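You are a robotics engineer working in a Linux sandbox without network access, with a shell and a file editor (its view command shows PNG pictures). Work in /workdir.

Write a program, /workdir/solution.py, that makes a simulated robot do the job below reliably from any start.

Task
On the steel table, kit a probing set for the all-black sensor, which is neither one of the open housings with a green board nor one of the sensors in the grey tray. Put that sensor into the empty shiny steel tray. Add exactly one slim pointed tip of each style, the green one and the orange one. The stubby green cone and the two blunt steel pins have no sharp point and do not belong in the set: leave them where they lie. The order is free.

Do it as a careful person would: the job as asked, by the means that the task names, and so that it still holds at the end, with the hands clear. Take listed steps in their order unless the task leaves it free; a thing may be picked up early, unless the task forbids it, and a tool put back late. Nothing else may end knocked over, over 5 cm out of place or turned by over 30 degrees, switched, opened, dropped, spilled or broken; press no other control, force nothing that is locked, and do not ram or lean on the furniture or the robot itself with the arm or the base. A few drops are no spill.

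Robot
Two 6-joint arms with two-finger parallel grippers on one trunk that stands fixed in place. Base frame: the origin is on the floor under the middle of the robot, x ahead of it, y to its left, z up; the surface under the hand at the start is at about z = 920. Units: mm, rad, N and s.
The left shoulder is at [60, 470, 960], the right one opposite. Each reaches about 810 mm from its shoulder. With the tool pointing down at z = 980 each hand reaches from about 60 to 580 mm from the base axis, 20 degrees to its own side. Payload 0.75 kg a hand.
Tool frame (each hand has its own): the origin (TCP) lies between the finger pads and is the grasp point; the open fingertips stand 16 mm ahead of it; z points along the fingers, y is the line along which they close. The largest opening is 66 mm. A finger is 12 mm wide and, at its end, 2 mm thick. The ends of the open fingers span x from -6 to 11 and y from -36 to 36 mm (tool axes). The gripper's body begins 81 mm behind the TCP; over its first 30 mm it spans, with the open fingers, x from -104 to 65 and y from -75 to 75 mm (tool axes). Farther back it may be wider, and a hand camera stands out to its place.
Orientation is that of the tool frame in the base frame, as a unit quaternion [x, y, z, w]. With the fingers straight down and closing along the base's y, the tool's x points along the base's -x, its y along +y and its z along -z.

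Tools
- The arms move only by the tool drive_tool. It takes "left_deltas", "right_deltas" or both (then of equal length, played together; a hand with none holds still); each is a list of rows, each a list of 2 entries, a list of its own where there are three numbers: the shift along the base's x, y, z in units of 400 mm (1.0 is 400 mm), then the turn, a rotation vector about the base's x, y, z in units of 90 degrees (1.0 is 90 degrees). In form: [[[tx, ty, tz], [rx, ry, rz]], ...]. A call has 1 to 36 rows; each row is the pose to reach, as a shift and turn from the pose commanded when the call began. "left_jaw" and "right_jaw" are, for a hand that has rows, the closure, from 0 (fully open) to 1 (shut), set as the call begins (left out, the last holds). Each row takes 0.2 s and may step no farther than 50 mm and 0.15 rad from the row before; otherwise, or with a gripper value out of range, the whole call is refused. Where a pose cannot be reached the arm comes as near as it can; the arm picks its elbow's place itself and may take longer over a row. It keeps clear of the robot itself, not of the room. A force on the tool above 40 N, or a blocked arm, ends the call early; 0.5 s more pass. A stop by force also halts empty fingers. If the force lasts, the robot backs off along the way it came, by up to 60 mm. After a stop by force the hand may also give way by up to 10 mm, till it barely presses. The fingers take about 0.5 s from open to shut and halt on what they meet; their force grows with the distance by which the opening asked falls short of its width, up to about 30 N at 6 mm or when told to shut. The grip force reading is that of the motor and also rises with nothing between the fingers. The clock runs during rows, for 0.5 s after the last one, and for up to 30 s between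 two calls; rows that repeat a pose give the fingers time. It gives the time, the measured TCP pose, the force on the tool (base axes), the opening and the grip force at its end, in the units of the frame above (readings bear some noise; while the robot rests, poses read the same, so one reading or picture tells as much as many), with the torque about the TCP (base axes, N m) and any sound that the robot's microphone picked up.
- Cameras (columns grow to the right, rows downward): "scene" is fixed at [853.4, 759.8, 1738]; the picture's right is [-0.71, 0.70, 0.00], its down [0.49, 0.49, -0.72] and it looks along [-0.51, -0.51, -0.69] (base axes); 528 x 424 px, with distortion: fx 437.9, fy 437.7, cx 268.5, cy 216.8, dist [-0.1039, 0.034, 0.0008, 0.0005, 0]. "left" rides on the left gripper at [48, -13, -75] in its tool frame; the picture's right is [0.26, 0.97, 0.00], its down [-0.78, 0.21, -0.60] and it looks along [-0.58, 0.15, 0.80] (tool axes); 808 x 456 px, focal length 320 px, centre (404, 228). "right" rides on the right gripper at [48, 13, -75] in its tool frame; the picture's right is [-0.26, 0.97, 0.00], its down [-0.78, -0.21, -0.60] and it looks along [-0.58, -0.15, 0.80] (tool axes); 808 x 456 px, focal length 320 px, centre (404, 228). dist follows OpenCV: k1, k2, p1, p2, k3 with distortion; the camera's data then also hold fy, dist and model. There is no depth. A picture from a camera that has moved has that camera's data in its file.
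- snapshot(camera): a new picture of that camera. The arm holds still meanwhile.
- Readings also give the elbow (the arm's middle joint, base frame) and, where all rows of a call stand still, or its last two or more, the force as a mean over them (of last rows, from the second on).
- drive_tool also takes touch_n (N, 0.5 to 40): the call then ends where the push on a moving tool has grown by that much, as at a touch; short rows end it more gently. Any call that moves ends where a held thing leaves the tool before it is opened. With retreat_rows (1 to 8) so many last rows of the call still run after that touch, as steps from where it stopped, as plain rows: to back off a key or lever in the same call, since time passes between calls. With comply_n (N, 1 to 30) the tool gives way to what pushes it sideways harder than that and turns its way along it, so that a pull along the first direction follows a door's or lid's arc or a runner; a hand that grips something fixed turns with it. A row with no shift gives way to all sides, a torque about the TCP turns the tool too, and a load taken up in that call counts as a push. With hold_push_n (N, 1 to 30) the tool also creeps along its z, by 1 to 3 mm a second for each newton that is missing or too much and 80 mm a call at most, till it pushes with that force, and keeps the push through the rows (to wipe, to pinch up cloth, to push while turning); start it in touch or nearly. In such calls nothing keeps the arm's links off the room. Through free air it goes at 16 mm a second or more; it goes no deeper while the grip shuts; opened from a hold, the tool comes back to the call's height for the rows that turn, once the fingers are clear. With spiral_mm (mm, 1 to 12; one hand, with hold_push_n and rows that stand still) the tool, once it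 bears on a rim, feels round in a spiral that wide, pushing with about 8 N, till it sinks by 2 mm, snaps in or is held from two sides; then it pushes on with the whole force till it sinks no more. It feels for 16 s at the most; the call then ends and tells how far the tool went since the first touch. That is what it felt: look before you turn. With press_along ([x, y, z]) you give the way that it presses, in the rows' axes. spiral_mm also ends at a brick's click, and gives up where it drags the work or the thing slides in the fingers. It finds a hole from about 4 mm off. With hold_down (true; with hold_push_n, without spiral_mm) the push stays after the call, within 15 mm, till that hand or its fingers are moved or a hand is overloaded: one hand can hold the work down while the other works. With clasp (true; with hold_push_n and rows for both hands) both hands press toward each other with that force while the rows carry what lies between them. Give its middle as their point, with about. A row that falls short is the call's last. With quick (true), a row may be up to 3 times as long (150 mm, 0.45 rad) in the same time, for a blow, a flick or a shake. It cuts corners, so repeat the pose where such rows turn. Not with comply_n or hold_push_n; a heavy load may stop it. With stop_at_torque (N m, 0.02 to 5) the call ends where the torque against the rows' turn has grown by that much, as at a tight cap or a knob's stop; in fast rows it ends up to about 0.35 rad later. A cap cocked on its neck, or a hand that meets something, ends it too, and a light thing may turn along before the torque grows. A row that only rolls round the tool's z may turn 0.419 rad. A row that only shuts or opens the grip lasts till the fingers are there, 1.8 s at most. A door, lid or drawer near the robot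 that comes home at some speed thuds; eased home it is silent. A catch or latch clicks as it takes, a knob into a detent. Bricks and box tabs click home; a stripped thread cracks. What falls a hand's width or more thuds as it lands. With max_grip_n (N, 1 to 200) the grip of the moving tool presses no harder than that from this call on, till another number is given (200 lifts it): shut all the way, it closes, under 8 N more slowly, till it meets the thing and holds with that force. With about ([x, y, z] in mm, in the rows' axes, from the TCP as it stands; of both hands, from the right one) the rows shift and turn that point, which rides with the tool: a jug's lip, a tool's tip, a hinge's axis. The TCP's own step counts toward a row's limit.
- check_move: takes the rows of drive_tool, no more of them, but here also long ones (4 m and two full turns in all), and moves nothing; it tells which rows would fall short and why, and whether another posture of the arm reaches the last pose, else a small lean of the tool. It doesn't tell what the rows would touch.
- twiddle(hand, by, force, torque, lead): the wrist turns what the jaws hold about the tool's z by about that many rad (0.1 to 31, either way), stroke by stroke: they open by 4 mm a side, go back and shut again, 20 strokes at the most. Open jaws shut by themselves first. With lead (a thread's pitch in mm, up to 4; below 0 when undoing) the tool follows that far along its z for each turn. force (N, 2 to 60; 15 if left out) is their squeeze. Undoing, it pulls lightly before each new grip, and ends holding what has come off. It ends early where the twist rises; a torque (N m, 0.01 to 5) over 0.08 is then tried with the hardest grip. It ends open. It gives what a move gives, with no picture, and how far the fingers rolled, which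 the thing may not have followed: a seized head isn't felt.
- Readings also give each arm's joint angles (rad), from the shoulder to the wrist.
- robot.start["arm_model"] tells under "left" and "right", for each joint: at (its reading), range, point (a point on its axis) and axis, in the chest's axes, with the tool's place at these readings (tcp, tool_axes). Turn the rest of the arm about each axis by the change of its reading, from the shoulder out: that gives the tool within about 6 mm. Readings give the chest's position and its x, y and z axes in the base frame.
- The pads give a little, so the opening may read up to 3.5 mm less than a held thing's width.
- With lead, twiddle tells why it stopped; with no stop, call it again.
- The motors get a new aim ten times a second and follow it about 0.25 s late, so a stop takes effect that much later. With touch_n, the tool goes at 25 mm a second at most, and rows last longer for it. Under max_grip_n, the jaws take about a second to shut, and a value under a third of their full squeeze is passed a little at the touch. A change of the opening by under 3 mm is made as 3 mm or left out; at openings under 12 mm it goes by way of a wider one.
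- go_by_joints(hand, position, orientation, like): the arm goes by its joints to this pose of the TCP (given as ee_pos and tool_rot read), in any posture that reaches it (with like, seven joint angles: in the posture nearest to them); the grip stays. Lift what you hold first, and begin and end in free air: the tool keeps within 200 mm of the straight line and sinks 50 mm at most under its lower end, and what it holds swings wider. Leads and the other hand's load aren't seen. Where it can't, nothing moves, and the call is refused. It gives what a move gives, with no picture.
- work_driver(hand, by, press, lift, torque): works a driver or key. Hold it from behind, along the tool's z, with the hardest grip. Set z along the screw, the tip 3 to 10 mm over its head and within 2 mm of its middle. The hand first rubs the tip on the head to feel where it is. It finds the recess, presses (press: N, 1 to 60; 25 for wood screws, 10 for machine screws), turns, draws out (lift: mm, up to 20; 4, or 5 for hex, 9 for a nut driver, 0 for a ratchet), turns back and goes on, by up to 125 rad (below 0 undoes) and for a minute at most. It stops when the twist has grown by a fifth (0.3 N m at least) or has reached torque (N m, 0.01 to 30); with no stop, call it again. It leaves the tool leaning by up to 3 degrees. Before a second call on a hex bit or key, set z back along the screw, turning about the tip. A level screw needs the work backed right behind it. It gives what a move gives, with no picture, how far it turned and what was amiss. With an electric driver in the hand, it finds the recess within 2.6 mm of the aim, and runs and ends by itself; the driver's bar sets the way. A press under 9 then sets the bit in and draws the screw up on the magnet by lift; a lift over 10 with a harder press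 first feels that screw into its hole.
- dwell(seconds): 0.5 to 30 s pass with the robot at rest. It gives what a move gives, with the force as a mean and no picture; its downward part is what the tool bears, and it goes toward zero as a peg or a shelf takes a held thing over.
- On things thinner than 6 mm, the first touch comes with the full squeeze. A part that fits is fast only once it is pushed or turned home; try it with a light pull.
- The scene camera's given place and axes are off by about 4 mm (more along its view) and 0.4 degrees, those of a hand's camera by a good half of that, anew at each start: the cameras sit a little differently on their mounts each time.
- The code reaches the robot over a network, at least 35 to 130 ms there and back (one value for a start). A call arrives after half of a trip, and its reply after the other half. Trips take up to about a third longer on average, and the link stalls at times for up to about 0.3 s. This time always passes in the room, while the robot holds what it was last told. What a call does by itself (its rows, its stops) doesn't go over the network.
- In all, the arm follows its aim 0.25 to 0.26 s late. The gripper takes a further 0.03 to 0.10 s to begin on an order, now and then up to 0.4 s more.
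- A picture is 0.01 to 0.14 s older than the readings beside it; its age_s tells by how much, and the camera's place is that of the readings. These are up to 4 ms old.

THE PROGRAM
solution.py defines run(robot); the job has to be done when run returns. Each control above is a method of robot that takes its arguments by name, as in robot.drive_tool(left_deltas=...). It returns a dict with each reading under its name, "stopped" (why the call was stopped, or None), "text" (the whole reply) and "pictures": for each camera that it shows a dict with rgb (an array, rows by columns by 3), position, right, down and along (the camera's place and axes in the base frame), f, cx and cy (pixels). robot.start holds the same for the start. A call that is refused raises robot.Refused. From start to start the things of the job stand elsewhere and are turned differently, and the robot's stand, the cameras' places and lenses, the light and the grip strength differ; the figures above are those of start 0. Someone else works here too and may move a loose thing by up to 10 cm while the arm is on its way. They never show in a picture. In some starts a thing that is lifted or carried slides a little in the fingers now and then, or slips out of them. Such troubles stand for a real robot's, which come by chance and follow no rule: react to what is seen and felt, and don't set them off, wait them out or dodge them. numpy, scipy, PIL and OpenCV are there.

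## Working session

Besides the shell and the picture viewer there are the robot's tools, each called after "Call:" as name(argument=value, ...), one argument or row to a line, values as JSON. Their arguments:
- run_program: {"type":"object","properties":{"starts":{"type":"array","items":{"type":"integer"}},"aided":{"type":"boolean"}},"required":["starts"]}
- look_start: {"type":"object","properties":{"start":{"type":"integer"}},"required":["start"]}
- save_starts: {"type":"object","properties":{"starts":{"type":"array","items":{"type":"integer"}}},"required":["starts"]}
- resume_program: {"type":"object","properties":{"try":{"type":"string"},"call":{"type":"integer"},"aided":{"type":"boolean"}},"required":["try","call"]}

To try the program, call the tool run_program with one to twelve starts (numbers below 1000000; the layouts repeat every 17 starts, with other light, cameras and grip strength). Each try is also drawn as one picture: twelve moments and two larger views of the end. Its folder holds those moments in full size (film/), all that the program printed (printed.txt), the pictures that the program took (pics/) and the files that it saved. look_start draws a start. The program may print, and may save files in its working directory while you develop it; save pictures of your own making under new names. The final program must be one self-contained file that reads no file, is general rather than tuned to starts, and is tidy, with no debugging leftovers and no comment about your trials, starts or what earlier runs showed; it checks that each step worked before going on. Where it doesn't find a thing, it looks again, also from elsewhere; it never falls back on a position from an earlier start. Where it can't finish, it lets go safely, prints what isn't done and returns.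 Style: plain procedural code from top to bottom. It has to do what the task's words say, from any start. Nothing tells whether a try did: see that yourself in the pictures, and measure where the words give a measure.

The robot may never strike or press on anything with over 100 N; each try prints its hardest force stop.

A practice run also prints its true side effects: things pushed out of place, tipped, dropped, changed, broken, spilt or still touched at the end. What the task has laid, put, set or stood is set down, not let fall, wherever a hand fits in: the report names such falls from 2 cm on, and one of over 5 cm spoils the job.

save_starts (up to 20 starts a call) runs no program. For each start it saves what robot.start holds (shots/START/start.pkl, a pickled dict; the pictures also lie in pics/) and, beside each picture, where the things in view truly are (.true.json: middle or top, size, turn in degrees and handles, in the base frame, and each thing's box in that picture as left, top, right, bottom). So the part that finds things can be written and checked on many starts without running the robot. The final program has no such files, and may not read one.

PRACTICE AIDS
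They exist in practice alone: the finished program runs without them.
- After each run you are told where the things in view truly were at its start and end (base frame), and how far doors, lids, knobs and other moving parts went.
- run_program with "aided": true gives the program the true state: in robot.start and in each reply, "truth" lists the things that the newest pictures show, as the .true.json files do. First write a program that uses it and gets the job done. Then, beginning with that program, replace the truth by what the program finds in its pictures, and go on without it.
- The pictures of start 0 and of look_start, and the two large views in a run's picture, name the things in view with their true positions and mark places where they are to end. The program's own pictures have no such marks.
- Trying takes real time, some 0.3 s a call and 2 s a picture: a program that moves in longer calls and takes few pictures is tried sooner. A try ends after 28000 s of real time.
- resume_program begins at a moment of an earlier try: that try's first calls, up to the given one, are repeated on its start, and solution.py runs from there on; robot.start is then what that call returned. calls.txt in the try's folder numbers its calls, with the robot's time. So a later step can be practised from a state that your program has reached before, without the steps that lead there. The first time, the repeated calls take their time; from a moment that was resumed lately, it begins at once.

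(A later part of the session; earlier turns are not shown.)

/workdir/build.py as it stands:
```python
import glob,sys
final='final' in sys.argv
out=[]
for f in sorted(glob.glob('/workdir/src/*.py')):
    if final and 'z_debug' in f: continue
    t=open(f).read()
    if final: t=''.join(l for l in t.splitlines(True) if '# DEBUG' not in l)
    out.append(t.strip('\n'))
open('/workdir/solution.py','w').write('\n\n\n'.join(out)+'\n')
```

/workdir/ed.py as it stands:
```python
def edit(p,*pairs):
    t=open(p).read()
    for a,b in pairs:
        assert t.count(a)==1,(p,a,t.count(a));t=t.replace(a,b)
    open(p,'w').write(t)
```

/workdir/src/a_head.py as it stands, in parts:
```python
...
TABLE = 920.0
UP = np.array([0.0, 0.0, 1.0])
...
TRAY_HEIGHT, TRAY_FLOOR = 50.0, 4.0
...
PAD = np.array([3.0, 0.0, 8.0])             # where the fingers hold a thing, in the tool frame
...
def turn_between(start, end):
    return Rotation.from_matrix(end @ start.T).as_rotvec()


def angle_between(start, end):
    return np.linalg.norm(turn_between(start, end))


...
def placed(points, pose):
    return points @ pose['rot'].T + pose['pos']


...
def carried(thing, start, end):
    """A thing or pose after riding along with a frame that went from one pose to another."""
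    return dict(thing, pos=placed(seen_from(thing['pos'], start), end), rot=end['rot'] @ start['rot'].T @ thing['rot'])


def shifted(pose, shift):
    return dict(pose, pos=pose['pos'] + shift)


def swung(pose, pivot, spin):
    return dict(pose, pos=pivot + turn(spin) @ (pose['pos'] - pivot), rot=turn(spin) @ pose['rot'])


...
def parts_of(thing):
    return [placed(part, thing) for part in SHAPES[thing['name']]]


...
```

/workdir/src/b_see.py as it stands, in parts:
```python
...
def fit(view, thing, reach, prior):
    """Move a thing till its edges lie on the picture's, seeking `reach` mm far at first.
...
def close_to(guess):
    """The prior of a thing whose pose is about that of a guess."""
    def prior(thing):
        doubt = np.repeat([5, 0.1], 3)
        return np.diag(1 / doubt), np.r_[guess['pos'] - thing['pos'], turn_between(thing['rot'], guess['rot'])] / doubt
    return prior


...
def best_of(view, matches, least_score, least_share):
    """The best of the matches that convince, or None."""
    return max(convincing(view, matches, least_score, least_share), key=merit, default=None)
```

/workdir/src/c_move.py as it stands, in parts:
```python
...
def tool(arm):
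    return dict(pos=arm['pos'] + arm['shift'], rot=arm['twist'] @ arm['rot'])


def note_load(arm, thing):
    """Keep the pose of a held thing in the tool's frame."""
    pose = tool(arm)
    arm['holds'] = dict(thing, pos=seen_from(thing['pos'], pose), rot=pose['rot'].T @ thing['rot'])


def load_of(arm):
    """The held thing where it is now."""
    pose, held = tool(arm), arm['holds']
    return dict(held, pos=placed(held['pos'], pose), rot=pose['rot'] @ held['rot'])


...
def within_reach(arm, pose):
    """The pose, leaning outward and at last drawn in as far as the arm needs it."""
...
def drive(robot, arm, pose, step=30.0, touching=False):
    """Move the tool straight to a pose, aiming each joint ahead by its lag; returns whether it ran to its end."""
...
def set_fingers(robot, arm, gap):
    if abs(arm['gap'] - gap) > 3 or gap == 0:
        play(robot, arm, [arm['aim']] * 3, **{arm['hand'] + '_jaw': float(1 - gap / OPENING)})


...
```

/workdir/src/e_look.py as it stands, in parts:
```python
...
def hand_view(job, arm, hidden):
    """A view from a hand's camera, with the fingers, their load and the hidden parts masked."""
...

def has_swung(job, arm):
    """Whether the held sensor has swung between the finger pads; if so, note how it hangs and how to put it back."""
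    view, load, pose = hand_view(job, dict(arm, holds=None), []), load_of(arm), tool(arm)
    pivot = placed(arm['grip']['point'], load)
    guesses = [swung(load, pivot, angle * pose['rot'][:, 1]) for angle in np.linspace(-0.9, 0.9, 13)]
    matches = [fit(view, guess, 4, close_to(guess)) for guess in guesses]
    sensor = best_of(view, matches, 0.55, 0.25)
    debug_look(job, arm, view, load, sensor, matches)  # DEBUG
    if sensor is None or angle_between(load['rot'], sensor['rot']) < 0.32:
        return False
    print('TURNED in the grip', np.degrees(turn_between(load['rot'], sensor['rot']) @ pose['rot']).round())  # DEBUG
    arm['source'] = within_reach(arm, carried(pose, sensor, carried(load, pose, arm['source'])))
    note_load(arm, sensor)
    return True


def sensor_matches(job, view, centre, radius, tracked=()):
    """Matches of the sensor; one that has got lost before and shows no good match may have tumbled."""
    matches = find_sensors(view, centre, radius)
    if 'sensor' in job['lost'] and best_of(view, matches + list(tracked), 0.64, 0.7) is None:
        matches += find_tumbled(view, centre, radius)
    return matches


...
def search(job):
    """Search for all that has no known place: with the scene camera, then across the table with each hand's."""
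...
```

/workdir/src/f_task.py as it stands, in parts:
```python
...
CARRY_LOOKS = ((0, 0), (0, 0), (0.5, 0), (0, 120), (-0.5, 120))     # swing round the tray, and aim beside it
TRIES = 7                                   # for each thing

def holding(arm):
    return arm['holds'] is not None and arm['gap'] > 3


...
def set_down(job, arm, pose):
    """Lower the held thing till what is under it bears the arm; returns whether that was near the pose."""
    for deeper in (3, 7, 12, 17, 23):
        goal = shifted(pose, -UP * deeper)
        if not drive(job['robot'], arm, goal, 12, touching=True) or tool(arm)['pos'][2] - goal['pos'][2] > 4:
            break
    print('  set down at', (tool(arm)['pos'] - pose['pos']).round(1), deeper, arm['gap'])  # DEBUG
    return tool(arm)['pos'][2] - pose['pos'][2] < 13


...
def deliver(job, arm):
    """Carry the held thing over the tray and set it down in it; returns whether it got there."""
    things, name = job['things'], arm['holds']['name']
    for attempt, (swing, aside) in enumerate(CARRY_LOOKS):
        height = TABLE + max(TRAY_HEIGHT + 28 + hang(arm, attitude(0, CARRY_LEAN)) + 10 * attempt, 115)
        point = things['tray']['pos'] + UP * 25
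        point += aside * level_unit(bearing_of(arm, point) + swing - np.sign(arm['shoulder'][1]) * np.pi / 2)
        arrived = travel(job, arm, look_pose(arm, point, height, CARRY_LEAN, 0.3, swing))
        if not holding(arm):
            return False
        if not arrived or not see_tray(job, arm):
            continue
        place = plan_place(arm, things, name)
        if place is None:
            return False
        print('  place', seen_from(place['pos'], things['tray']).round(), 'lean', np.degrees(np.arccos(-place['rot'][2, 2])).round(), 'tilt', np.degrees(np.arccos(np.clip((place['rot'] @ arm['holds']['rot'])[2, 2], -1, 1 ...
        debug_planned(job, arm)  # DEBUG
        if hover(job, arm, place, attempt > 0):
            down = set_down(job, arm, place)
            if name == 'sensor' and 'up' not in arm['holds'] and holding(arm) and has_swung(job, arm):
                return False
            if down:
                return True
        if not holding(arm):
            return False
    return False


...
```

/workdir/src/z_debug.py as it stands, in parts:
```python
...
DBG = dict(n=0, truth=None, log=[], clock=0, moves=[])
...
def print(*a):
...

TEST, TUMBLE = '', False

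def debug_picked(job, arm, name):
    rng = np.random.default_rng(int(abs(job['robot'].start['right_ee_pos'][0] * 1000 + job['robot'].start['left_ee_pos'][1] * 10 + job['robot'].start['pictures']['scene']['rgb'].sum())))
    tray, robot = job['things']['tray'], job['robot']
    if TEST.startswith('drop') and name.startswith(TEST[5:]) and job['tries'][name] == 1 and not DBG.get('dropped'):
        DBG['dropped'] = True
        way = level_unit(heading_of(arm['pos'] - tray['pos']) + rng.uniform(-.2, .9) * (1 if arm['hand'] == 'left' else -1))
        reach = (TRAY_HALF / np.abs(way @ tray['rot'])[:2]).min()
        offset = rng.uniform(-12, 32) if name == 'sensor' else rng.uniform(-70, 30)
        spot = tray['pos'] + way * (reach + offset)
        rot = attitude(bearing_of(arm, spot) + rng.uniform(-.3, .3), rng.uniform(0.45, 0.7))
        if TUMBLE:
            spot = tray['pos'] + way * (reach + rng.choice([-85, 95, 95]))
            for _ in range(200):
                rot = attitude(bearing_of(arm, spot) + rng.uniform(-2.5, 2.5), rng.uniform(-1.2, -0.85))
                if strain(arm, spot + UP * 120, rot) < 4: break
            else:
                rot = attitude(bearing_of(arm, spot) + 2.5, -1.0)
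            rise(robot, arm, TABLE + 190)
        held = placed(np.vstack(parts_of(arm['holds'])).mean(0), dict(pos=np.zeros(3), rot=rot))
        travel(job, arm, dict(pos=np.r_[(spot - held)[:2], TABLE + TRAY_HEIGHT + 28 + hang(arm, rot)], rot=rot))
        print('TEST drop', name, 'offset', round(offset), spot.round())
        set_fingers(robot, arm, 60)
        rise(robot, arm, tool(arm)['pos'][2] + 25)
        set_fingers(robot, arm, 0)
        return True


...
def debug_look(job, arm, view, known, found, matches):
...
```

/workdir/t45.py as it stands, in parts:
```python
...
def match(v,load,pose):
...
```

```bash
cd /workdir && python - <<'E'
from ed import edit
s=open('src/e_look.py').read()
old=s[s.index('def has_swung'):s.index('def sensor_matches')]
new='''def hangs_well(job, arm):
    """Whether the load is still held as it was picked up; notes how the sensor hangs if it has slid or swung."""
    if not holding(arm) or arm['holds']['name'] != 'sensor' or 'up' in arm['holds']:
        return holding(arm)
    view, load, pose = hand_view(job, dict(arm, holds=None), []), load_of(arm), tool(arm)
    down = -load['rot'][:, 2]
    guesses = [swung(load, placed(PAD, pose), angle * pose['rot'][:, 1]) for angle in np.linspace(-0.9, 0.9, 13)]
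    guesses += [shifted(load, slide * down) for slide in (7, 14, 21)]
    matches = [fit(view, guess, 4, close_to(guess)) for guess in guesses]
    debug_look(job, arm, view, load, best_of(view, matches, 0.5, 0.25), matches)  # DEBUG
    sensor = best_of(view, matches, 0.5, 0.25) or load
    askew = angle_between(load['rot'], sensor['rot']) > 0.32 and sensor['score'] > 0.55
    slide = (sensor['pos'] - load['pos']) @ down
    if askew or slide > 6:
        print('TURNED in the grip', askew, np.degrees(turn_between(load['rot'], sensor['rot']) @ pose['rot']).round(), 'slide', round(slide, 1), DBG['clock'])  # DEBUG
        sensor = sensor if askew else shifted(load, slide * down)
        arm['source'] = within_reach(arm, carried(pose, sensor, carried(load, pose, arm['source'])))
        note_load(arm, sensor)
    return not askew


'''
edit('src/e_look.py',(old,new),("Whether the load is still held as it was picked up; notes how the sensor hangs if it has slid or swung.","Whether the load is still held and has not swung between the pads. Notes a slide or swing of the sensor."))
edit('src/f_task.py',
("""        if not holding(arm):
            return False
        if not arrived or""","""        if not hangs_well(job, arm):
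            return False
        if not arrived or"""),
("""            down = set_down(job, arm, place)
            if name == 'sensor' and 'up' not in arm['holds'] and holding(arm) and has_swung(job, arm):
                return False
            if down:
                return True
""","""            set_down(job, arm, place)
            if not hangs_well(job, arm):
                return False
            if np.vstack(parts_of(load_of(arm)))[:, 2].min() < TABLE + TRAY_FLOOR + DOWN:
                return True
"""),
("""    return tool(arm)['pos'][2] - pose['pos'][2] < 13""","""    return tool(arm)['pos'][2] - pose['pos'][2] < DOWN"""),
("""TRIES = 7  ""","""DOWN = 13.0                                 # a load that halts higher than this above its place has met something else
TRIES = 7  """))
E
python build.py && awk 'length>120 && !/DEBUG/{print FILENAME": "FNR": "length}' src/[a-f]*.py
```

```text
(no output)
```

Call:
run_program(
  starts=[5004,5009,5010,5011,4004,4009,4010,4011,4012,4013,4014,4015],
)

```text
start 5004: the program ran to its end; ended at 178 s after 92 calls; force stops 0; side effects: none; picture: runs/032_start5004/film.png
truly, at the start (base frame, mm): pressure sensor middle [667.0, 204.0, 957.0], turned -50.0 degrees; steel tray middle [427.0, -64.0, 945.0], turned -169.0 degrees; dosing nozzle middle [510.0, -217.0, 927.0], turned 0.0 degrees; dosing nozzle middle [410.0, -217.0, 927.0], turned 0.0 degrees; tumbling cone middle [660.0, -20.0, 932.0], turned 47.0 degrees; eight millimetre gauge pin middle [631.0, -213.0, 925.0], turned 0.0 degrees; nine millimetre gauge pin middle [371.0, 177.0, 926.0], turned 0.0 degrees
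truly, at the end (base frame, mm): pressure sensor middle [453.0, -66.0, 961.0], turned -82.0 degrees; steel tray middle [425.0, -66.0, 945.0], turned -169.0 degrees; dosing nozzle middle [381.0, -107.0, 931.0], turned 15.0 degrees; dosing nozzle middle [374.0, -34.0, 931.0], turned -30.0 degrees; tumbling cone middle [660.0, -20.0, 932.0], turned 47.0 degrees; eight millimetre gauge pin middle [631.0, -213.0, 925.0], turned 0.0 degrees; staked housing middle [590.0, -485.0, 937.0], turned -95.0 degrees; returned sensor middle [590.0, -660.0, 961.0], turned 1.0 degrees; staked housing middle [730.0, -515.0, 937.0], turned -94.0 degrees; returned sensor middle [710.0, -660.0, 961.0], turned 2.0 degrees
END [1, 1, 1] looks 37 clock 177.5 force 34 cpu 26 [[-55.0, 27.0], [-54.0, -50.0], [26.0, -8.0]]

start 5009: the program ran to its end; ended at 177 s after 92 calls; force stops 0; side effects: none; picture: runs/032_start5009/film.png
truly, at the start (base frame, mm): pressure sensor middle [634.0, 251.0, 957.0], turned -77.0 degrees; steel tray middle [430.0, 37.0, 945.0], turned 163.0 degrees; dosing nozzle middle [510.0, -117.0, 927.0], turned 0.0 degrees; dosing nozzle middle [410.0, -117.0, 927.0], turned 0.0 degrees; tumbling cone middle [602.0, 74.0, 932.0], turned -168.0 degrees; eight millimetre gauge pin middle [631.0, -113.0, 925.0], turned 0.0 degrees; nine millimetre gauge pin middle [371.0, 277.0, 926.0], turned 0.0 degrees
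truly, at the end (base frame, mm): pressure sensor middle [458.0, 23.0, 961.0], turned -112.0 degrees; steel tray middle [426.0, 37.0, 945.0], turned 162.0 degrees; dosing nozzle middle [345.0, 15.0, 931.0], turned -16.0 degrees; dosing nozzle middle [366.0, 26.0, 931.0], turned -15.0 degrees; tumbling cone middle [602.0, 74.0, 932.0], turned -168.0 degrees; eight millimetre gauge pin middle [631.0, -113.0, 925.0], turned 0.0 degrees; nine millimetre gauge pin middle [371.0, 277.0, 926.0], turned 0.0 degrees; returned sensor middle [590.0, -560.0, 961.0], turned 1.0 degrees; staked housing middle [590.0, -385.0, 937.0], turned -95.0 degrees; returned sensor middle [710.0, -560.0, 961.0], turned 2.0 degrees; incoming tray middle [710.0, -560.0, 930.0], turned 0.0 degrees; staked housing middle [730.0, -415.0, 937.0], turned -94.0 degrees
END [1, 1, 1] looks 34 clock 176.6 force 32 cpu 28 [[53.0, 38.0], [71.0, 55.0], [-35.0, 1.0]]

start 5010: the program ran to its end; ended at 161 s after 87 calls; force stops 0; side effects: none; picture: runs/032_start5010/film.png
truly, at the start (base frame, mm): pressure sensor middle [544.0, 265.0, 957.0], turned -49.0 degrees; steel tray middle [447.0, 28.0, 945.0], turned -28.0 degrees; dosing nozzle middle [560.0, -167.0, 927.0], turned 0.0 degrees; dosing nozzle middle [460.0, -167.0, 927.0], turned 0.0 degrees; tumbling cone middle [674.0, -50.0, 932.0], turned -5.0 degrees; eight millimetre gauge pin middle [681.0, -163.0, 925.0], turned 0.0 degrees; nine millimetre gauge pin middle [421.0, 227.0, 926.0], turned 0.0 degrees
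truly, at the end (base frame, mm): pressure sensor middle [472.0, 7.0, 961.0], turned -81.0 degrees; steel tray middle [449.0, 29.0, 945.0], turned -28.0 degrees; dosing nozzle middle [423.0, 97.0, 931.0], turned -26.0 degrees; dosing nozzle middle [392.0, 29.0, 931.0], turned -30.0 degrees; tumbling cone middle [674.0, -50.0, 932.0], turned -5.0 degrees; eight millimetre gauge pin middle [681.0, -163.0, 925.0], turned 0.0 degrees; nine millimetre gauge pin middle [421.0, 227.0, 926.0], turned 0.0 degrees; staked housing middle [640.0, -435.0, 937.0], turned -95.0 degrees; returned sensor middle [640.0, -610.0, 961.0], turned 1.0 degrees
END [1, 1, 1] looks 32 clock 161.4 force 31 cpu 25 [[51.0, 40.0], [56.0, -34.0], [-31.0, 8.0]]

start 5011: the program ran to its end; ended at 206 s after 104 calls; force stops 0; side effects: none; picture: runs/032_start5011/film.png
truly, at the start (base frame, mm): pressure sensor middle [606.0, 195.0, 957.0], turned 177.0 degrees; steel tray middle [384.0, 104.0, 945.0], turned -170.0 degrees; dosing nozzle middle [560.0, -67.0, 927.0], turned 0.0 degrees; dosing nozzle middle [460.0, -67.0, 927.0], turned 0.0 degrees; tumbling cone middle [754.0, -71.0, 932.0], turned 148.0 degrees; eight millimetre gauge pin middle [681.0, -63.0, 925.0], turned 0.0 degrees; nine millimetre gauge pin middle [421.0, 327.0, 926.0], turned 0.0 degrees
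truly, at the end (base frame, mm): pressure sensor middle [412.0, 106.0, 961.0], turned 162.0 degrees; steel tray middle [384.0, 105.0, 945.0], turned -170.0 degrees; dosing nozzle middle [331.0, 143.0, 931.0], turned 7.0 degrees; dosing nozzle middle [333.0, 80.0, 931.0], turned 14.0 degrees; tumbling cone middle [754.0, -71.0, 932.0], turned 148.0 degrees; eight millimetre gauge pin middle [681.0, -63.0, 925.0], turned 0.0 degrees; nine millimetre gauge pin middle [421.0, 327.0, 926.0], turned 0.0 degrees; returned sensor middle [640.0, -510.0, 961.0], turned 1.0 degrees; staked housing middle [640.0, -335.0, 937.0], turned -95.0 degrees
END [2, 1, 1] looks 40 clock 205.9 force 28 cpu 29 [[-54.0, -29.0], [-48.0, 34.0], [28.0, -3.0]]

start 4004: the program ran to its end; ended at 167 s after 84 calls; force stops 0; side effects: none; picture: runs/032_start4004/film.png
truly, at the start (base frame, mm): pressure sensor middle [600.0, 216.0, 957.0], turned -144.0 degrees; steel tray middle [490.0, -64.0, 945.0], turned 86.0 degrees; dosing nozzle middle [510.0, -217.0, 927.0], turned 0.0 degrees; dosing nozzle middle [410.0, -217.0, 927.0], turned 0.0 degrees; tumbling cone middle [632.0, -132.0, 932.0], turned -54.0 degrees; eight millimetre gauge pin middle [631.0, -213.0, 925.0], turned 0.0 degrees; nine millimetre gauge pin middle [371.0, 177.0, 926.0], turned 0.0 degrees
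truly, at the end (base frame, mm): pressure sensor middle [481.0, -24.0, 961.0], turned -158.0 degrees; steel tray middle [491.0, -58.0, 945.0], turned 85.0 degrees; dosing nozzle middle [486.0, -124.0, 931.0], turned -89.0 degrees; dosing nozzle middle [446.0, -106.0, 931.0], turned -82.0 degrees; tumbling cone middle [632.0, -132.0, 932.0], turned -54.0 degrees; eight millimetre gauge pin middle [631.0, -213.0, 925.0], turned 0.0 degrees; nine millimetre gauge pin middle [371.0, 177.0, 926.0], turned 0.0 degrees; staked housing middle [590.0, -485.0, 937.0], turned -95.0 degrees; returned sensor middle [590.0, -660.0, 961.0], turned 1.0 degrees; staked housing middle [730.0, -515.0, 937.0], turned -94.0 degrees
END [1, 1, 1] looks 31 clock 166.9 force 34 cpu 26 [[-51.0, 56.0], [-69.0, 23.0], [32.0, 19.0]]

start 4009: the program ran to its end; ended at 165 s after 85 calls; force stops 0; side effects: none; picture: runs/032_start4009/film.png
truly, at the start (base frame, mm): pressure sensor middle [596.0, 168.0, 957.0], turned -66.0 degrees; steel tray middle [390.0, -122.0, 945.0], turned 6.0 degrees; dosing nozzle middle [560.0, -267.0, 927.0], turned 0.0 degrees; dosing nozzle middle [460.0, -267.0, 927.0], turned 0.0 degrees; tumbling cone middle [685.0, -122.0, 932.0], turned -59.0 degrees; eight millimetre gauge pin middle [681.0, -263.0, 925.0], turned 0.0 degrees; nine millimetre gauge pin middle [421.0, 127.0, 926.0], turned 0.0 degrees
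truly, at the end (base frame, mm): pressure sensor middle [359.0, -110.0, 961.0], turned -110.0 degrees; steel tray middle [386.0, -119.0, 945.0], turned 7.0 degrees; dosing nozzle middle [449.0, -73.0, 931.0], turned -60.0 degrees; dosing nozzle middle [449.0, -141.0, 931.0], turned -14.0 degrees; tumbling cone middle [685.0, -122.0, 932.0], turned -59.0 degrees; eight millimetre gauge pin middle [681.0, -263.0, 925.0], turned 0.0 degrees; nine millimetre gauge pin middle [421.0, 127.0, 926.0], turned 0.0 degrees; staked housing middle [640.0, -535.0, 937.0], turned -95.0 degrees; returned sensor middle [640.0, -710.0, 961.0], turned 1.0 degrees
END [1, 1, 1] looks 32 clock 165.0 force 33 cpu 24 [[57.0, -37.0], [52.0, 36.0], [-25.0, 16.0]]

start 4010: the program ran to its end; ended at 172 s after 93 calls; force stops 0; side effects: none; picture: runs/032_start4010/film.png
truly, at the start (base frame, mm): pressure sensor middle [619.0, 207.0, 957.0], turned 179.0 degrees; steel tray middle [460.0, 50.0, 945.0], turned 0.0 degrees; dosing nozzle middle [510.0, -117.0, 927.0], turned 0.0 degrees; dosing nozzle middle [410.0, -117.0, 927.0], turned 0.0 degrees; tumbling cone middle [664.0, 99.0, 932.0], turned 119.0 degrees; eight millimetre gauge pin middle [631.0, -113.0, 925.0], turned 0.0 degrees; nine millimetre gauge pin middle [371.0, 277.0, 926.0], turned 0.0 degrees
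truly, at the end (base frame, mm): pressure sensor middle [492.0, 57.0, 961.0], turned 148.0 degrees; steel tray middle [455.0, 49.0, 945.0], turned 0.0 degrees; dosing nozzle middle [421.0, 11.0, 931.0], turned -2.0 degrees; dosing nozzle middle [384.0, 10.0, 931.0], turned 6.0 degrees; tumbling cone middle [664.0, 99.0, 932.0], turned 119.0 degrees; eight millimetre gauge pin middle [631.0, -113.0, 925.0], turned 0.0 degrees; nine millimetre gauge pin middle [371.0, 277.0, 926.0], turned 0.0 degrees; returned sensor middle [590.0, -560.0, 961.0], turned 1.0 degrees; staked housing middle [590.0, -385.0, 937.0], turned -95.0 degrees; returned sensor middle [710.0, -560.0, 961.0], turned 2.0 degrees; incoming tray middle [710.0, -560.0, 930.0], turned 0.0 degrees; staked housing middle [730.0, -415.0, 937.0], turned -94.0 degrees
END [1, 1, 1] looks 38 clock 172.2 force 33 cpu 29 [[-72.0, -55.0], [-39.0, -51.0], [36.0, 9.0]]

start 4011: the program ran to its end; ended at 165 s after 85 calls; force stops 0; side effects: none; picture: runs/032_start4011/film.png
truly, at the start (base frame, mm): pressure sensor middle [645.0, 291.0, 957.0], turned -123.0 degrees; steel tray middle [366.0, 11.0, 945.0], turned 99.0 degrees; dosing nozzle middle [510.0, -167.0, 927.0], turned 0.0 degrees; dosing nozzle middle [410.0, -167.0, 927.0], turned 0.0 degrees; tumbling cone middle [531.0, -63.0, 932.0], turned -122.0 degrees; eight millimetre gauge pin middle [631.0, -163.0, 925.0], turned 0.0 degrees; nine millimetre gauge pin middle [371.0, 227.0, 926.0], turned 0.0 degrees; staked housing middle [590.0, -435.0, 937.0], turned -95.0 degrees
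truly, at the end (base frame, mm): pressure sensor middle [370.0, 33.0, 961.0], turned -154.0 degrees; steel tray middle [366.0, 9.0, 945.0], turned 100.0 degrees; dosing nozzle middle [423.0, -38.0, 931.0], turned -75.0 degrees; dosing nozzle middle [352.0, -52.0, 931.0], turned -90.0 degrees; tumbling cone middle [531.0, -63.0, 932.0], turned -122.0 degrees; eight millimetre gauge pin middle [631.0, -163.0, 925.0], turned 0.0 degrees; nine millimetre gauge pin middle [371.0, 227.0, 926.0], turned 0.0 degrees; staked housing middle [590.0, -435.0, 937.0], turned -95.0 degrees; returned sensor middle [590.0, -610.0, 961.0], turned 1.0 degrees; returned sensor middle [710.0, -610.0, 961.0], turned 2.0 degrees
END [1, 1, 1] looks 32 clock 165.4 force 31 cpu 24 [[-58.0, 34.0], [-60.0, -35.0], [28.0, -6.0]]

start 4012: the program ran to its end; ended at 191 s after 94 calls; force stops 0; side effects: none; picture: runs/032_start4012/film.png
truly, at the start (base frame, mm): pressure sensor middle [656.0, 286.0, 957.0], turned -84.0 degrees; steel tray middle [355.0, 0.0, 945.0], turned 165.0 degrees; dosing nozzle middle [510.0, -167.0, 927.0], turned 0.0 degrees; dosing nozzle middle [410.0, -167.0, 927.0], turned 0.0 degrees; tumbling cone middle [684.0, 46.0, 932.0], turned 23.0 degrees; eight millimetre gauge pin middle [631.0, -163.0, 925.0], turned 0.0 degrees; nine millimetre gauge pin middle [371.0, 227.0, 926.0], turned 0.0 degrees; staked housing middle [590.0, -435.0, 937.0], turned -95.0 degrees
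truly, at the end (base frame, mm): pressure sensor middle [371.0, -8.0, 961.0], turned -136.0 degrees; steel tray middle [352.0, 1.0, 945.0], turned 165.0 degrees; dosing nozzle middle [297.0, 48.0, 931.0], turned 17.0 degrees; dosing nozzle middle [299.0, -18.0, 931.0], turned 179.0 degrees; tumbling cone middle [684.0, 46.0, 932.0], turned 23.0 degrees; eight millimetre gauge pin middle [631.0, -163.0, 925.0], turned 0.0 degrees; nine millimetre gauge pin middle [371.0, 227.0, 926.0], turned 0.0 degrees; staked housing middle [590.0, -435.0, 937.0], turned -95.0 degrees; returned sensor middle [590.0, -610.0, 961.0], turned 1.0 degrees; returned sensor middle [710.0, -610.0, 961.0], turned 2.0 degrees; incoming tray middle [710.0, -610.0, 930.0], turned 0.0 degrees
END [1, 1, 1] looks 32 clock 190.6 force 34 cpu 24 [[55.0, 23.0], [63.0, -23.0], [-13.0, 7.0]]

start 4013: the program ran to its end; ended at 161 s after 85 calls; force stops 0; side effects: none; picture: runs/032_start4013/film.png
truly, at the start (base frame, mm): pressure sensor middle [623.0, 149.0, 957.0], turned -175.0 degrees; steel tray middle [330.0, -14.0, 945.0], turned -8.0 degrees; dosing nozzle middle [510.0, -217.0, 927.0], turned 0.0 degrees; dosing nozzle middle [410.0, -217.0, 927.0], turned 0.0 degrees; tumbling cone middle [706.0, 11.0, 932.0], turned -169.0 degrees; eight millimetre gauge pin middle [631.0, -213.0, 925.0], turned 0.0 degrees; nine millimetre gauge pin middle [371.0, 177.0, 926.0], turned 0.0 degrees
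truly, at the end (base frame, mm): pressure sensor middle [316.0, -3.0, 961.0], turned 157.0 degrees; steel tray middle [325.0, -11.0, 945.0], turned -9.0 degrees; dosing nozzle middle [399.0, 9.0, 931.0], turned -33.0 degrees; dosing nozzle middle [376.0, -52.0, 931.0], turned -15.0 degrees; tumbling cone middle [706.0, 11.0, 932.0], turned -169.0 degrees; eight millimetre gauge pin middle [631.0, -213.0, 925.0], turned 0.0 degrees; nine millimetre gauge pin middle [371.0, 177.0, 926.0], turned 0.0 degrees; staked housing middle [590.0, -485.0, 937.0], turned -95.0 degrees; returned sensor middle [590.0, -660.0, 961.0], turned 1.0 degrees
END [1, 1, 1] looks 32 clock 161.4 force 30 cpu 25 [[-54.0, 41.0], [-61.0, -18.0], [13.0, -7.0]]

start 4014: the program ran to its end; ended at 166 s after 83 calls; force stops 0; side effects: none; picture: runs/032_start4014/film.png
truly, at the start (base frame, mm): pressure sensor middle [663.0, 250.0, 957.0], turned -40.0 degrees; steel tray middle [452.0, -33.0, 945.0], turned -169.0 degrees; dosing nozzle middle [510.0, -217.0, 927.0], turned 0.0 degrees; dosing nozzle middle [410.0, -217.0, 927.0], turned 0.0 degrees; tumbling cone middle [661.0, -81.0, 932.0], turned -144.0 degrees; eight millimetre gauge pin middle [631.0, -213.0, 925.0], turned 0.0 degrees; nine millimetre gauge pin middle [371.0, 177.0, 926.0], turned 0.0 degrees
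truly, at the end (base frame, mm): pressure sensor middle [462.0, -36.0, 961.0], turned -68.0 degrees; steel tray middle [446.0, -33.0, 945.0], turned -169.0 degrees; dosing nozzle middle [373.0, -5.0, 931.0], turned 27.0 degrees; dosing nozzle middle [400.0, -77.0, 931.0], turned 16.0 degrees; tumbling cone middle [661.0, -81.0, 932.0], turned -144.0 degrees; eight millimetre gauge pin middle [631.0, -213.0, 925.0], turned 0.0 degrees; nine millimetre gauge pin middle [371.0, 177.0, 926.0], turned 0.0 degrees; staked housing middle [590.0, -485.0, 937.0], turned -95.0 degrees; returned sensor middle [590.0, -660.0, 961.0], turned 1.0 degrees
END [1, 1, 1] looks 31 clock 165.5 force 29 cpu 26 [[-59.0, -47.0], [-69.0, 29.0], [9.0, -5.0]]

start 4015: the program ran to its end; ended at 166 s after 85 calls; force stops 0; side effects: none; picture: runs/032_start4015/film.png
truly, at the start (base frame, mm): pressure sensor middle [605.0, 283.0, 957.0], turned -83.0 degrees; steel tray middle [345.0, -55.0, 945.0], turned 8.0 degrees; dosing nozzle middle [510.0, -217.0, 927.0], turned 0.0 degrees; dosing nozzle middle [410.0, -217.0, 927.0], turned 0.0 degrees; tumbling cone middle [732.0, -205.0, 932.0], turned -177.0 degrees; eight millimetre gauge pin middle [631.0, -213.0, 925.0], turned 0.0 degrees; nine millimetre gauge pin middle [371.0, 177.0, 926.0], turned 0.0 degrees
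truly, at the end (base frame, mm): pressure sensor middle [311.0, -53.0, 961.0], turned -132.0 degrees; steel tray middle [342.0, -54.0, 945.0], turned 8.0 degrees; dosing nozzle middle [402.0, -14.0, 931.0], turned -15.0 degrees; dosing nozzle middle [408.0, -74.0, 931.0], turned -15.0 degrees; tumbling cone middle [732.0, -205.0, 932.0], turned -177.0 degrees; eight millimetre gauge pin middle [631.0, -213.0, 925.0], turned 0.0 degrees; nine millimetre gauge pin middle [371.0, 177.0, 926.0], turned 0.0 degrees; staked housing middle [590.0, -485.0, 937.0], turned -95.0 degrees; returned sensor middle [590.0, -660.0, 961.0], turned 1.0 degrees
END [1, 1, 1] looks 32 clock 166.0 force 31 cpu 25 [[67.0, -34.0], [63.0, 23.0], [-27.0, 13.0]]
```

```bash
cd /workdir && cat > t46.py <<'E'
import glob,re,numpy as np
rows=[]
for f in sorted(glob.glob('runs/*/log.txt')):
    L=open(f).read().split('\n')
    for i,l in enumerate(L):
        m=re.match(r'\s+gripped sensor ([\d.]+) \[(.*)\]',l)
        if not m: continue
        g=[x for x in L[:i] if x.startswith('  grasp')][-1]
        if 'lean 33' not in g and 'lean 29' not in g and 'lean 38' not in g: continue
        rest=[]
        for x in L[i+1:]:
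            rest.append(x)
            if 'let go' in x: break
        t='\n'.join(rest)
        if 'TEST drop' in t: continue
        pre=t.split('TEST')[0]
        yaw=[re.search(r'\[\s*([\d.]+)\s+(-?[\d.]+).*yaw (-?\d+)',x) for x in L[:i] if 'sensor: [' in x][-1]
        b=np.degrees(np.arctan2(float(yaw[2])-470,float(yaw[1])-60))
        gaps=[float(x) for x in re.findall(r'gap ([\d.]+)',pre)]
        rows.append(('left the tool' in pre,float(m[1]),*map(float,m[2].split()),round((int(yaw[3])-b)%360),min(gaps+[99])-float(m[1]),f[5:-8]))
print(len(rows),sum(r[0] for r in rows))
for r in rows:
    if r[0]: print(r)
ok=np.array([r[1:7] for r in rows if not r[0]]);print(np.percentile(ok,[0,10,50,90,100],axis=0).round(1))
from collections import Counter
print(sorted(Counter((r[-1][:3],r[0]) for r in rows).items()))
E
python t46.py
```

```text
124 16
(True, 16.9, 3.4, -0.3, 10.5, 250, 82.1, '013_start33')
(True, 17.2, 3.1, 1.2, 9.0, 247, 81.8, '013_start33')
(True, 17.1, 2.6, -0.9, 5.5, 216, 0.0, '016_start1018')
(True, 17.4, 4.2, 0.5, 8.6, 210, 81.6, '016_start1018')
(True, 17.7, 5.1, -0.7, 6.9, 311, 81.3, '023_start58')
(True, 17.4, 4.5, -2.4, 6.0, 318, 81.6, '023_start58')
(True, 17.4, 6.8, -2.2, 6.2, 322, -0.29999999999999716, '023_start58')
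(True, 17.7, 0.7, -1.5, 6.3, 207, 81.3, '024_start1035')
(True, 17.1, 2.7, -0.4, 7.8, 217, 81.9, '024_start1038')
(True, 17.8, 6.5, -1.3, 5.7, 311, 81.2, '025_start1044')
(True, 17.8, 4.5, -0.2, 6.5, 311, 81.2, '030_start1044')
(True, 16.5, 5.9, -0.1, 5.6, 235, 0.0, '030_start4004')
(True, 17.3, 4.1, -0.4, 7.1, 231, 81.7, '030_start4004')
(True, 16.7, 4.9, -0.6, 7.9, 202, 82.3, '030_start4004')
(True, 17.3, 5.7, -0.6, 4.3, 322, 81.7, '030_start4009')
(True, 17.3, 2.7, 0.5, 9.5, 325, 81.7, '030_start4009')
[[ 1.63e+01 -1.00e+00 -4.70e+00  3.40e+00  1.30e+01 -1.20e+00]
 [ 1.71e+01  1.30e+00 -2.20e+00  5.10e+00  9.30e+01 -3.00e-01]
 [ 1.73e+01  3.70e+00  0.00e+00  7.60e+00  2.53e+02  0.00e+00]
 [ 1.77e+01  6.20e+00  1.80e+00  1.06e+01  3.34e+02  0.00e+00]
 [ 2.73e+01  8.60e+00  5.50e+00  1.27e+01  3.46e+02  2.00e-01]]
[(('011', False), 9), (('012', False), 6), (('013', False), 10), (('013', True), 2), (('015', False), 12), (('016', False), 7), (('016', True), 2), (('017', False), 11), (('018', False), 3), (('021', False), 1), (('023', False), 10), (('023', True), 3), (('024', False), 8), (('024', True), 2), (('025', False), 10), (('025', True), 1), (('030', False), 10), (('030', True), 6), (('032', False), 11)]
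```

```bash
cd /workdir && cat >> t46.py <<'E'
print()
for lo in range(0,360,15):
    rs=[r for r in rows if lo<=r[5]<lo+15]
    print(lo,len(rs),sum(r[0] for r in rs),' '.join(f"{'*' if r[0] else ''}{r[2]:.0f}/{r[4]:.0f}" for r in sorted(rs,key=lambda r:r[2])))
E
python t46.py | tail -24; python - <<'E'
import cv2,numpy as np
a=cv2.imread('/workdir/runs/031_start5004/pics/082_left.png')[0:230,300:560]
b=cv2.imread('/workdir/runs/031_start5004/pics/113_left.png')[50:280,280:540]
c=cv2.imread('/workdir/runs/031_start5004/pics/077_left.png')[50:280,280:540]
d=cv2.imread('/workdir/runs/031_start5004/pics/098_left.png')[0:230,280:540]
g=np.vstack([np.hstack([a,b]),np.hstack([c,d])]);g=(255*(g/255.)**.5).astype(np.uint8)
cv2.imwrite('/workdir/z.png',cv2.resize(g,None,fx=2.6,fy=2.6,interpolation=cv2.INTER_CUBIC))
E
```

```text
0 1 0 1/3
15 1 0 2/6
30 0 0 
45 0 0 
60 1 0 2/9
75 6 0 2/10 3/10 3/12 4/4 5/5 6/5
90 7 0 3/7 4/6 4/7 4/6 5/6 6/13 6/6
105 1 0 2/10
120 0 0 
135 2 0 -0/6 4/9
150 0 0 
165 0 0 
180 3 0 2/6 2/6 2/5
195 16 2 -1/10 0/8 1/8 *1/6 1/7 1/4 2/5 3/10 3/8 3/8 4/9 4/4 4/8 *5/8 5/8 8/6
210 13 3 1/4 2/9 *3/6 *3/8 3/7 3/9 4/8 4/11 *4/9 4/7 5/5 7/9 8/12
225 2 2 *4/7 *6/6
240 11 2 1/7 2/8 *3/9 *3/10 3/9 3/10 4/10 4/8 6/4 6/8 7/11
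255 3 0 -0/12 3/7 6/9
270 0 0 
285 16 0 2/11 2/9 3/7 3/8 4/10 4/8 4/6 5/7 5/5 5/9 5/7 6/4 6/11 6/9 6/5 9/9
300 10 3 -0/6 3/8 4/8 4/8 4/7 *4/6 *5/7 5/8 6/7 *6/6
315 13 4 *3/10 3/11 3/9 3/10 4/6 *4/6 5/7 6/8 *6/4 6/12 6/5 *7/6 7/5
330 17 0 1/7 2/12 2/11 2/7 2/7 2/8 2/10 3/10 4/10 4/10 4/8 4/6 6/7 6/9 6/9 6/7 6/10
345 1 0 5/7
```

View /workdir/z.png

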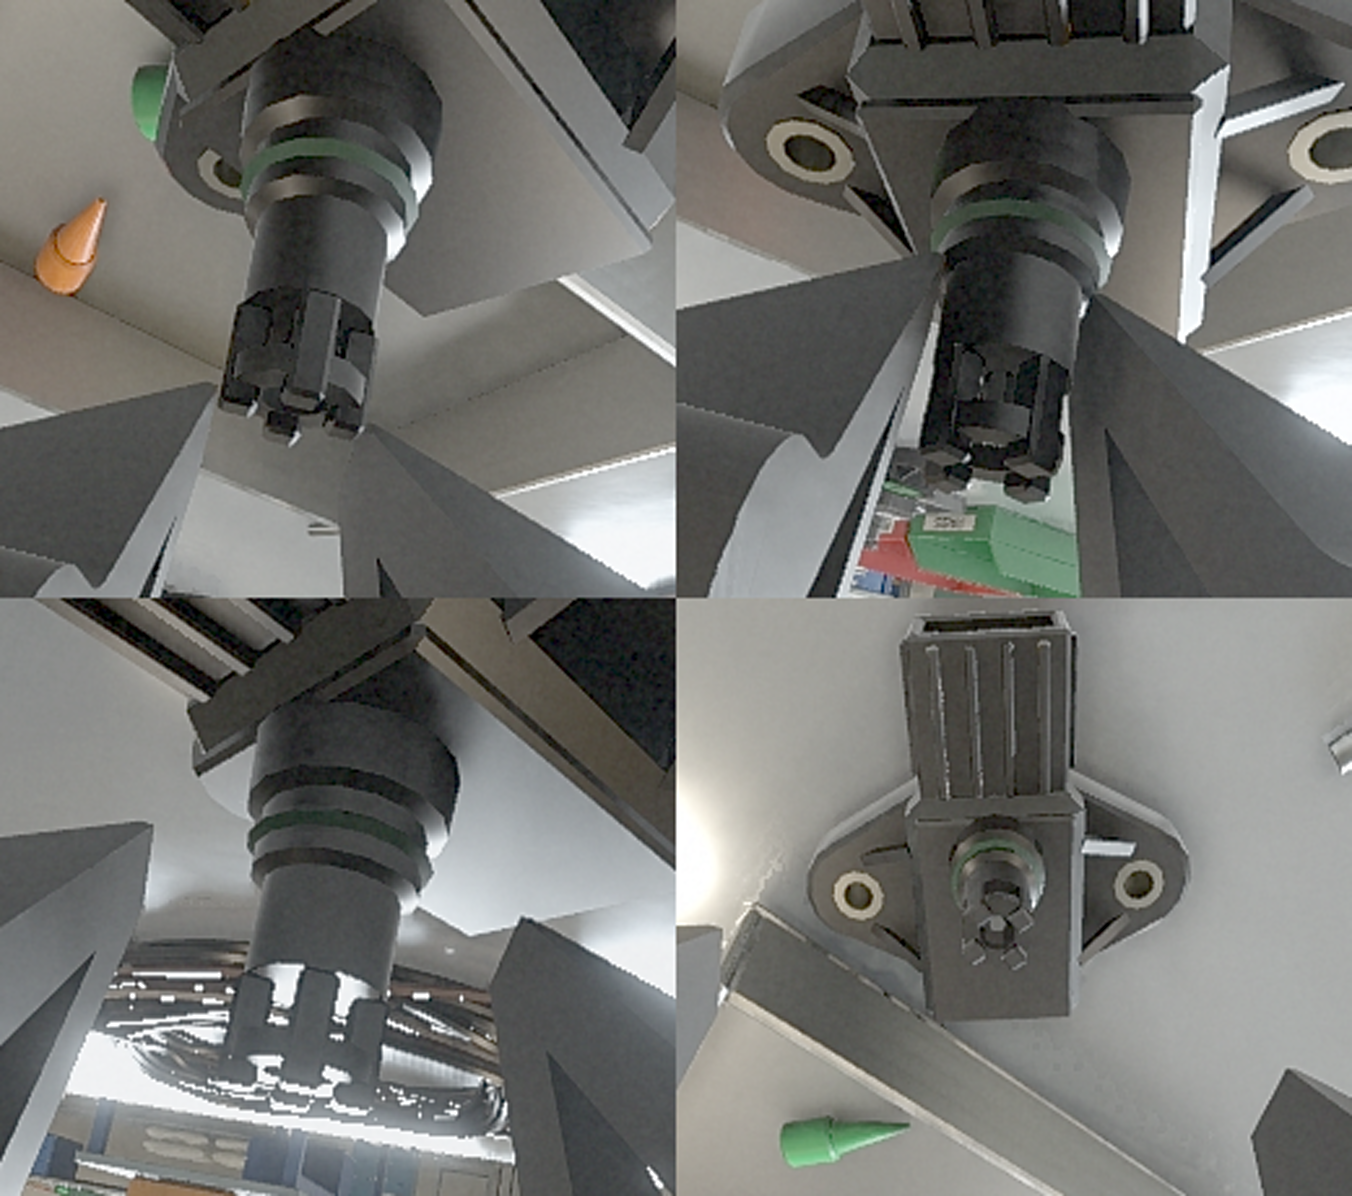

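```bash
cd /workdir && python - <<'E'
from ed import edit
edit('src/z_debug.py',
("""    if TEST.startswith('drop') and""","""    if TEST == 'slide' and name == 'sensor' and not DBG.get('slid'):
        DBG['slid'] = True
        set_fingers(robot, arm, 32)
        drive(robot, arm, shifted(tool(arm), UP * 17), 10, touching=True)
        set_fingers(robot, arm, 0)
        print('TEST slide', (tool(arm)['pos'] - arm['source']['pos']).round(1), arm['gap'])
    if TEST.startswith('drop') and"""),
("TEST, TUMBLE = '', False","TEST, TUMBLE = 'slide', False"))
E
python build.py
```

```text
(no output)
```

Call:
run_program(
  starts=[4016,4017,4018,4019,4020,4021],
)

```text
start 4016: the program ran to its end; ended at 164 s after 89 calls; force stops 0; side effects: none; picture: runs/033_start4016/film.png
truly, at the start (base frame, mm): pressure sensor middle [688.0, 233.0, 957.0], turned 151.0 degrees; steel tray middle [383.0, 69.0, 945.0], turned -12.0 degrees; dosing nozzle middle [560.0, -167.0, 927.0], turned 0.0 degrees; dosing nozzle middle [460.0, -167.0, 927.0], turned 0.0 degrees; tumbling cone middle [684.0, 50.0, 932.0], turned -82.0 degrees; eight millimetre gauge pin middle [681.0, -163.0, 925.0], turned 0.0 degrees; nine millimetre gauge pin middle [421.0, 227.0, 926.0], turned 0.0 degrees
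truly, at the end (base frame, mm): pressure sensor middle [419.0, 68.0, 961.0], turned 122.0 degrees; steel tray middle [379.0, 71.0, 945.0], turned -12.0 degrees; dosing nozzle middle [326.0, 129.0, 931.0], turned -7.0 degrees; dosing nozzle middle [318.0, 44.0, 931.0], turned -14.0 degrees; tumbling cone middle [684.0, 50.0, 932.0], turned -82.0 degrees; eight millimetre gauge pin middle [681.0, -163.0, 925.0], turned 0.0 degrees; nine millimetre gauge pin middle [421.0, 227.0, 926.0], turned 0.0 degrees; staked housing middle [640.0, -435.0, 937.0], turned -95.0 degrees; returned sensor middle [640.0, -610.0, 961.0], turned 1.0 degrees
TEST slide [-1.1 -0.5 16.5] 17.5
TURNED in the grip False [-0.  1.  0.] slide 15.7 129.9
END [1, 1, 1] looks 32 clock 164.2 force 38 cpu 24 [[61.0, 52.0], [70.0, -34.0], [-34.0, -8.0]]

start 4017: the program ran to its end; ended at 301 s after 110 calls; force stops 0; side effects: none; picture: runs/033_start4017/film.png
truly, at the start (base frame, mm): pressure sensor middle [673.0, 278.0, 957.0], turned 78.0 degrees; steel tray middle [412.0, 115.0, 945.0], turned -68.0 degrees; dosing nozzle middle [560.0, -67.0, 927.0], turned 0.0 degrees; dosing nozzle middle [460.0, -67.0, 927.0], turned 0.0 degrees; tumbling cone middle [723.0, 110.0, 932.0], turned -19.0 degrees; eight millimetre gauge pin middle [681.0, -63.0, 925.0], turned 0.0 degrees; nine millimetre gauge pin middle [421.0, 327.0, 926.0], turned 0.0 degrees
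truly, at the end (base frame, mm): pressure sensor middle [419.0, 124.0, 961.0], turned 69.0 degrees; steel tray middle [414.0, 107.0, 945.0], turned -66.0 degrees; dosing nozzle middle [486.0, 75.0, 931.0], turned -61.0 degrees; dosing nozzle middle [411.0, 33.0, 931.0], turned -56.0 degrees; tumbling cone middle [723.0, 110.0, 932.0], turned -19.0 degrees; eight millimetre gauge pin middle [681.0, -63.0, 925.0], turned 0.0 degrees; nine millimetre gauge pin middle [421.0, 327.0, 926.0], turned 0.0 degrees; returned sensor middle [640.0, -510.0, 961.0], turned 1.0 degrees; staked housing middle [640.0, -335.0, 937.0], turned -95.0 degrees
TEST slide [-1.9  0.7 22.8] 0.0
SLIPPED sensor [ 312.  210. 1063.]
END [1, 1, 2] looks 39 clock 301.1 force 33 cpu 119 [[-76.0, 40.0], [-58.0, -41.0], [14.0, -9.0]]

start 4018: the program ran to its end; ended at 195 s after 102 calls; force stops 0; side effects: none; picture: runs/033_start4018/film.png
truly, at the start (base frame, mm): pressure sensor middle [667.0, 204.0, 957.0], turned -50.0 degrees; steel tray middle [427.0, -64.0, 945.0], turned -169.0 degrees; dosing nozzle middle [510.0, -217.0, 927.0], turned 0.0 degrees; dosing nozzle middle [410.0, -217.0, 927.0], turned 0.0 degrees; tumbling cone middle [660.0, -20.0, 932.0], turned 47.0 degrees; eight millimetre gauge pin middle [631.0, -213.0, 925.0], turned 0.0 degrees; nine millimetre gauge pin middle [371.0, 177.0, 926.0], turned 0.0 degrees
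truly, at the end (base frame, mm): pressure sensor middle [442.0, -54.0, 961.0], turned -84.0 degrees; steel tray middle [421.0, -62.0, 945.0], turned -169.0 degrees; dosing nozzle middle [372.0, -24.0, 931.0], turned -44.0 degrees; dosing nozzle middle [372.0, -103.0, 931.0], turned 14.0 degrees; tumbling cone middle [660.0, -20.0, 932.0], turned 47.0 degrees; eight millimetre gauge pin middle [631.0, -213.0, 925.0], turned 0.0 degrees; nine millimetre gauge pin middle [371.0, 177.0, 926.0], turned 0.0 degrees; staked housing middle [590.0, -485.0, 937.0], turned -95.0 degrees; returned sensor middle [590.0, -660.0, 961.0], turned 1.0 degrees
TEST slide [-1.4  0.7 18.2] 17.5
TURNED in the grip False [ 2. -2.  3.] slide 19.5 146.3
END [1, 1, 1] looks 39 clock 194.7 force 34 cpu 29 [[-62.0, -41.0], [-59.0, 41.0], [16.0, 8.0]]

start 4019: the program ran to its end; ended at 294 s after 124 calls; force stops 0; side effects: none; picture: runs/033_start4019/film.png
truly, at the start (base frame, mm): pressure sensor middle [472.0, 136.0, 957.0], turned -89.0 degrees; steel tray middle [398.0, -86.0, 945.0], turned 0.0 degrees; dosing nozzle middle [510.0, -217.0, 927.0], turned 0.0 degrees; dosing nozzle middle [410.0, -217.0, 927.0], turned 0.0 degrees; tumbling cone middle [704.0, 5.0, 932.0], turned 102.0 degrees; eight millimetre gauge pin middle [631.0, -213.0, 925.0], turned 0.0 degrees; nine millimetre gauge pin middle [371.0, 177.0, 926.0], turned 0.0 degrees; long harness plug middle [768.0, 383.0, 930.0], turned -125.0 degrees
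truly, at the end (base frame, mm): pressure sensor middle [410.0, -77.0, 961.0], turned -110.0 degrees; steel tray middle [390.0, -86.0, 945.0], turned 0.0 degrees; dosing nozzle middle [336.0, -26.0, 931.0], turned -1.0 degrees; dosing nozzle middle [340.0, -121.0, 931.0], turned 1.0 degrees; tumbling cone middle [704.0, 5.0, 932.0], turned 102.0 degrees; eight millimetre gauge pin middle [631.0, -213.0, 925.0], turned 0.0 degrees; nine millimetre gauge pin middle [371.0, 177.0, 926.0], turned 0.0 degrees; staked housing middle [590.0, -485.0, 937.0], turned -95.0 degrees; returned sensor middle [590.0, -660.0, 961.0], turned 1.0 degrees; staked housing middle [730.0, -515.0, 937.0], turned -94.0 degrees
TEST slide [ 1.  -0.5 25.6] 0.0
SLIPPED sensor [ 309.   38. 1071.]
END [1, 1, 2] looks 46 clock 293.5 force 33 cpu 91 [[-57.0, -60.0], [-58.0, 34.0], [12.0, 0.0]]

start 4020: the program ran to its end; ended at 333 s after 122 calls; force stops 0; side effects: none; picture: runs/033_start4020/film.png
truly, at the start (base frame, mm): pressure sensor middle [591.0, 317.0, 957.0], turned 63.0 degrees; steel tray middle [401.0, 40.0, 945.0], turned -109.0 degrees; dosing nozzle middle [560.0, -167.0, 927.0], turned 0.0 degrees; dosing nozzle middle [460.0, -167.0, 927.0], turned 0.0 degrees; tumbling cone middle [754.0, 73.0, 932.0], turned 140.0 degrees; eight millimetre gauge pin middle [681.0, -163.0, 925.0], turned 0.0 degrees; nine millimetre gauge pin middle [421.0, 227.0, 926.0], turned 0.0 degrees
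truly, at the end (base frame, mm): pressure sensor middle [410.0, 68.0, 961.0], turned 17.0 degrees; steel tray middle [398.0, 42.0, 945.0], turned -109.0 degrees; dosing nozzle middle [445.0, -1.0, 931.0], turned -67.0 degrees; dosing nozzle middle [349.0, 0.0, 931.0], turned -17.0 degrees; tumbling cone middle [754.0, 73.0, 932.0], turned 140.0 degrees; eight millimetre gauge pin middle [681.0, -163.0, 925.0], turned 0.0 degrees; nine millimetre gauge pin middle [421.0, 227.0, 926.0], turned 0.0 degrees; staked housing middle [640.0, -435.0, 937.0], turned -95.0 degrees; returned sensor middle [640.0, -610.0, 961.0], turned 1.0 degrees
TEST slide [-1.3  0.7 26.4] 0.0
SLIPPED sensor [ 297.  158. 1073.]
END [1, 1, 2] looks 43 clock 333.2 force 29 cpu 131 [[-59.0, 31.0], [-34.0, -46.0], [27.0, 2.0]]

start 4021: the program ran to its end; ended at 181 s after 96 calls; force stops 0; side effects: none; picture: runs/033_start4021/film.png
truly, at the start (base frame, mm): pressure sensor middle [600.0, 216.0, 957.0], turned -144.0 degrees; steel tray middle [490.0, -64.0, 945.0], turned 86.0 degrees; dosing nozzle middle [510.0, -217.0, 927.0], turned 0.0 degrees; dosing nozzle middle [410.0, -217.0, 927.0], turned 0.0 degrees; tumbling cone middle [632.0, -132.0, 932.0], turned -54.0 degrees; eight millimetre gauge pin middle [631.0, -213.0, 925.0], turned 0.0 degrees; nine millimetre gauge pin middle [371.0, 177.0, 926.0], turned 0.0 degrees
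truly, at the end (base frame, mm): pressure sensor middle [473.0, -38.0, 961.0], turned -156.0 degrees; steel tray middle [492.0, -70.0, 945.0], turned 86.0 degrees; dosing nozzle middle [523.0, -123.0, 931.0], turned -46.0 degrees; dosing nozzle middle [448.0, -119.0, 931.0], turned -95.0 degrees; tumbling cone middle [632.0, -132.0, 932.0], turned -54.0 degrees; eight millimetre gauge pin middle [631.0, -213.0, 925.0], turned 0.0 degrees; nine millimetre gauge pin middle [371.0, 177.0, 926.0], turned 0.0 degrees; staked housing middle [590.0, -485.0, 937.0], turned -95.0 degrees; returned sensor middle [590.0, -660.0, 961.0], turned 1.0 degrees; staked housing middle [730.0, -515.0, 937.0], turned -94.0 degrees; returned sensor middle [710.0, -660.0, 961.0], turned 2.0 degrees
TEST slide [-1.4  0.  17.5] 17.3
TURNED in the grip False [-1. -0.  2.] slide 14.9 143.6
END [1, 1, 1] looks 34 clock 181.0 force 31 cpu 28 [[-54.0, 54.0], [-65.0, -20.0], [26.0, 24.0]]
```

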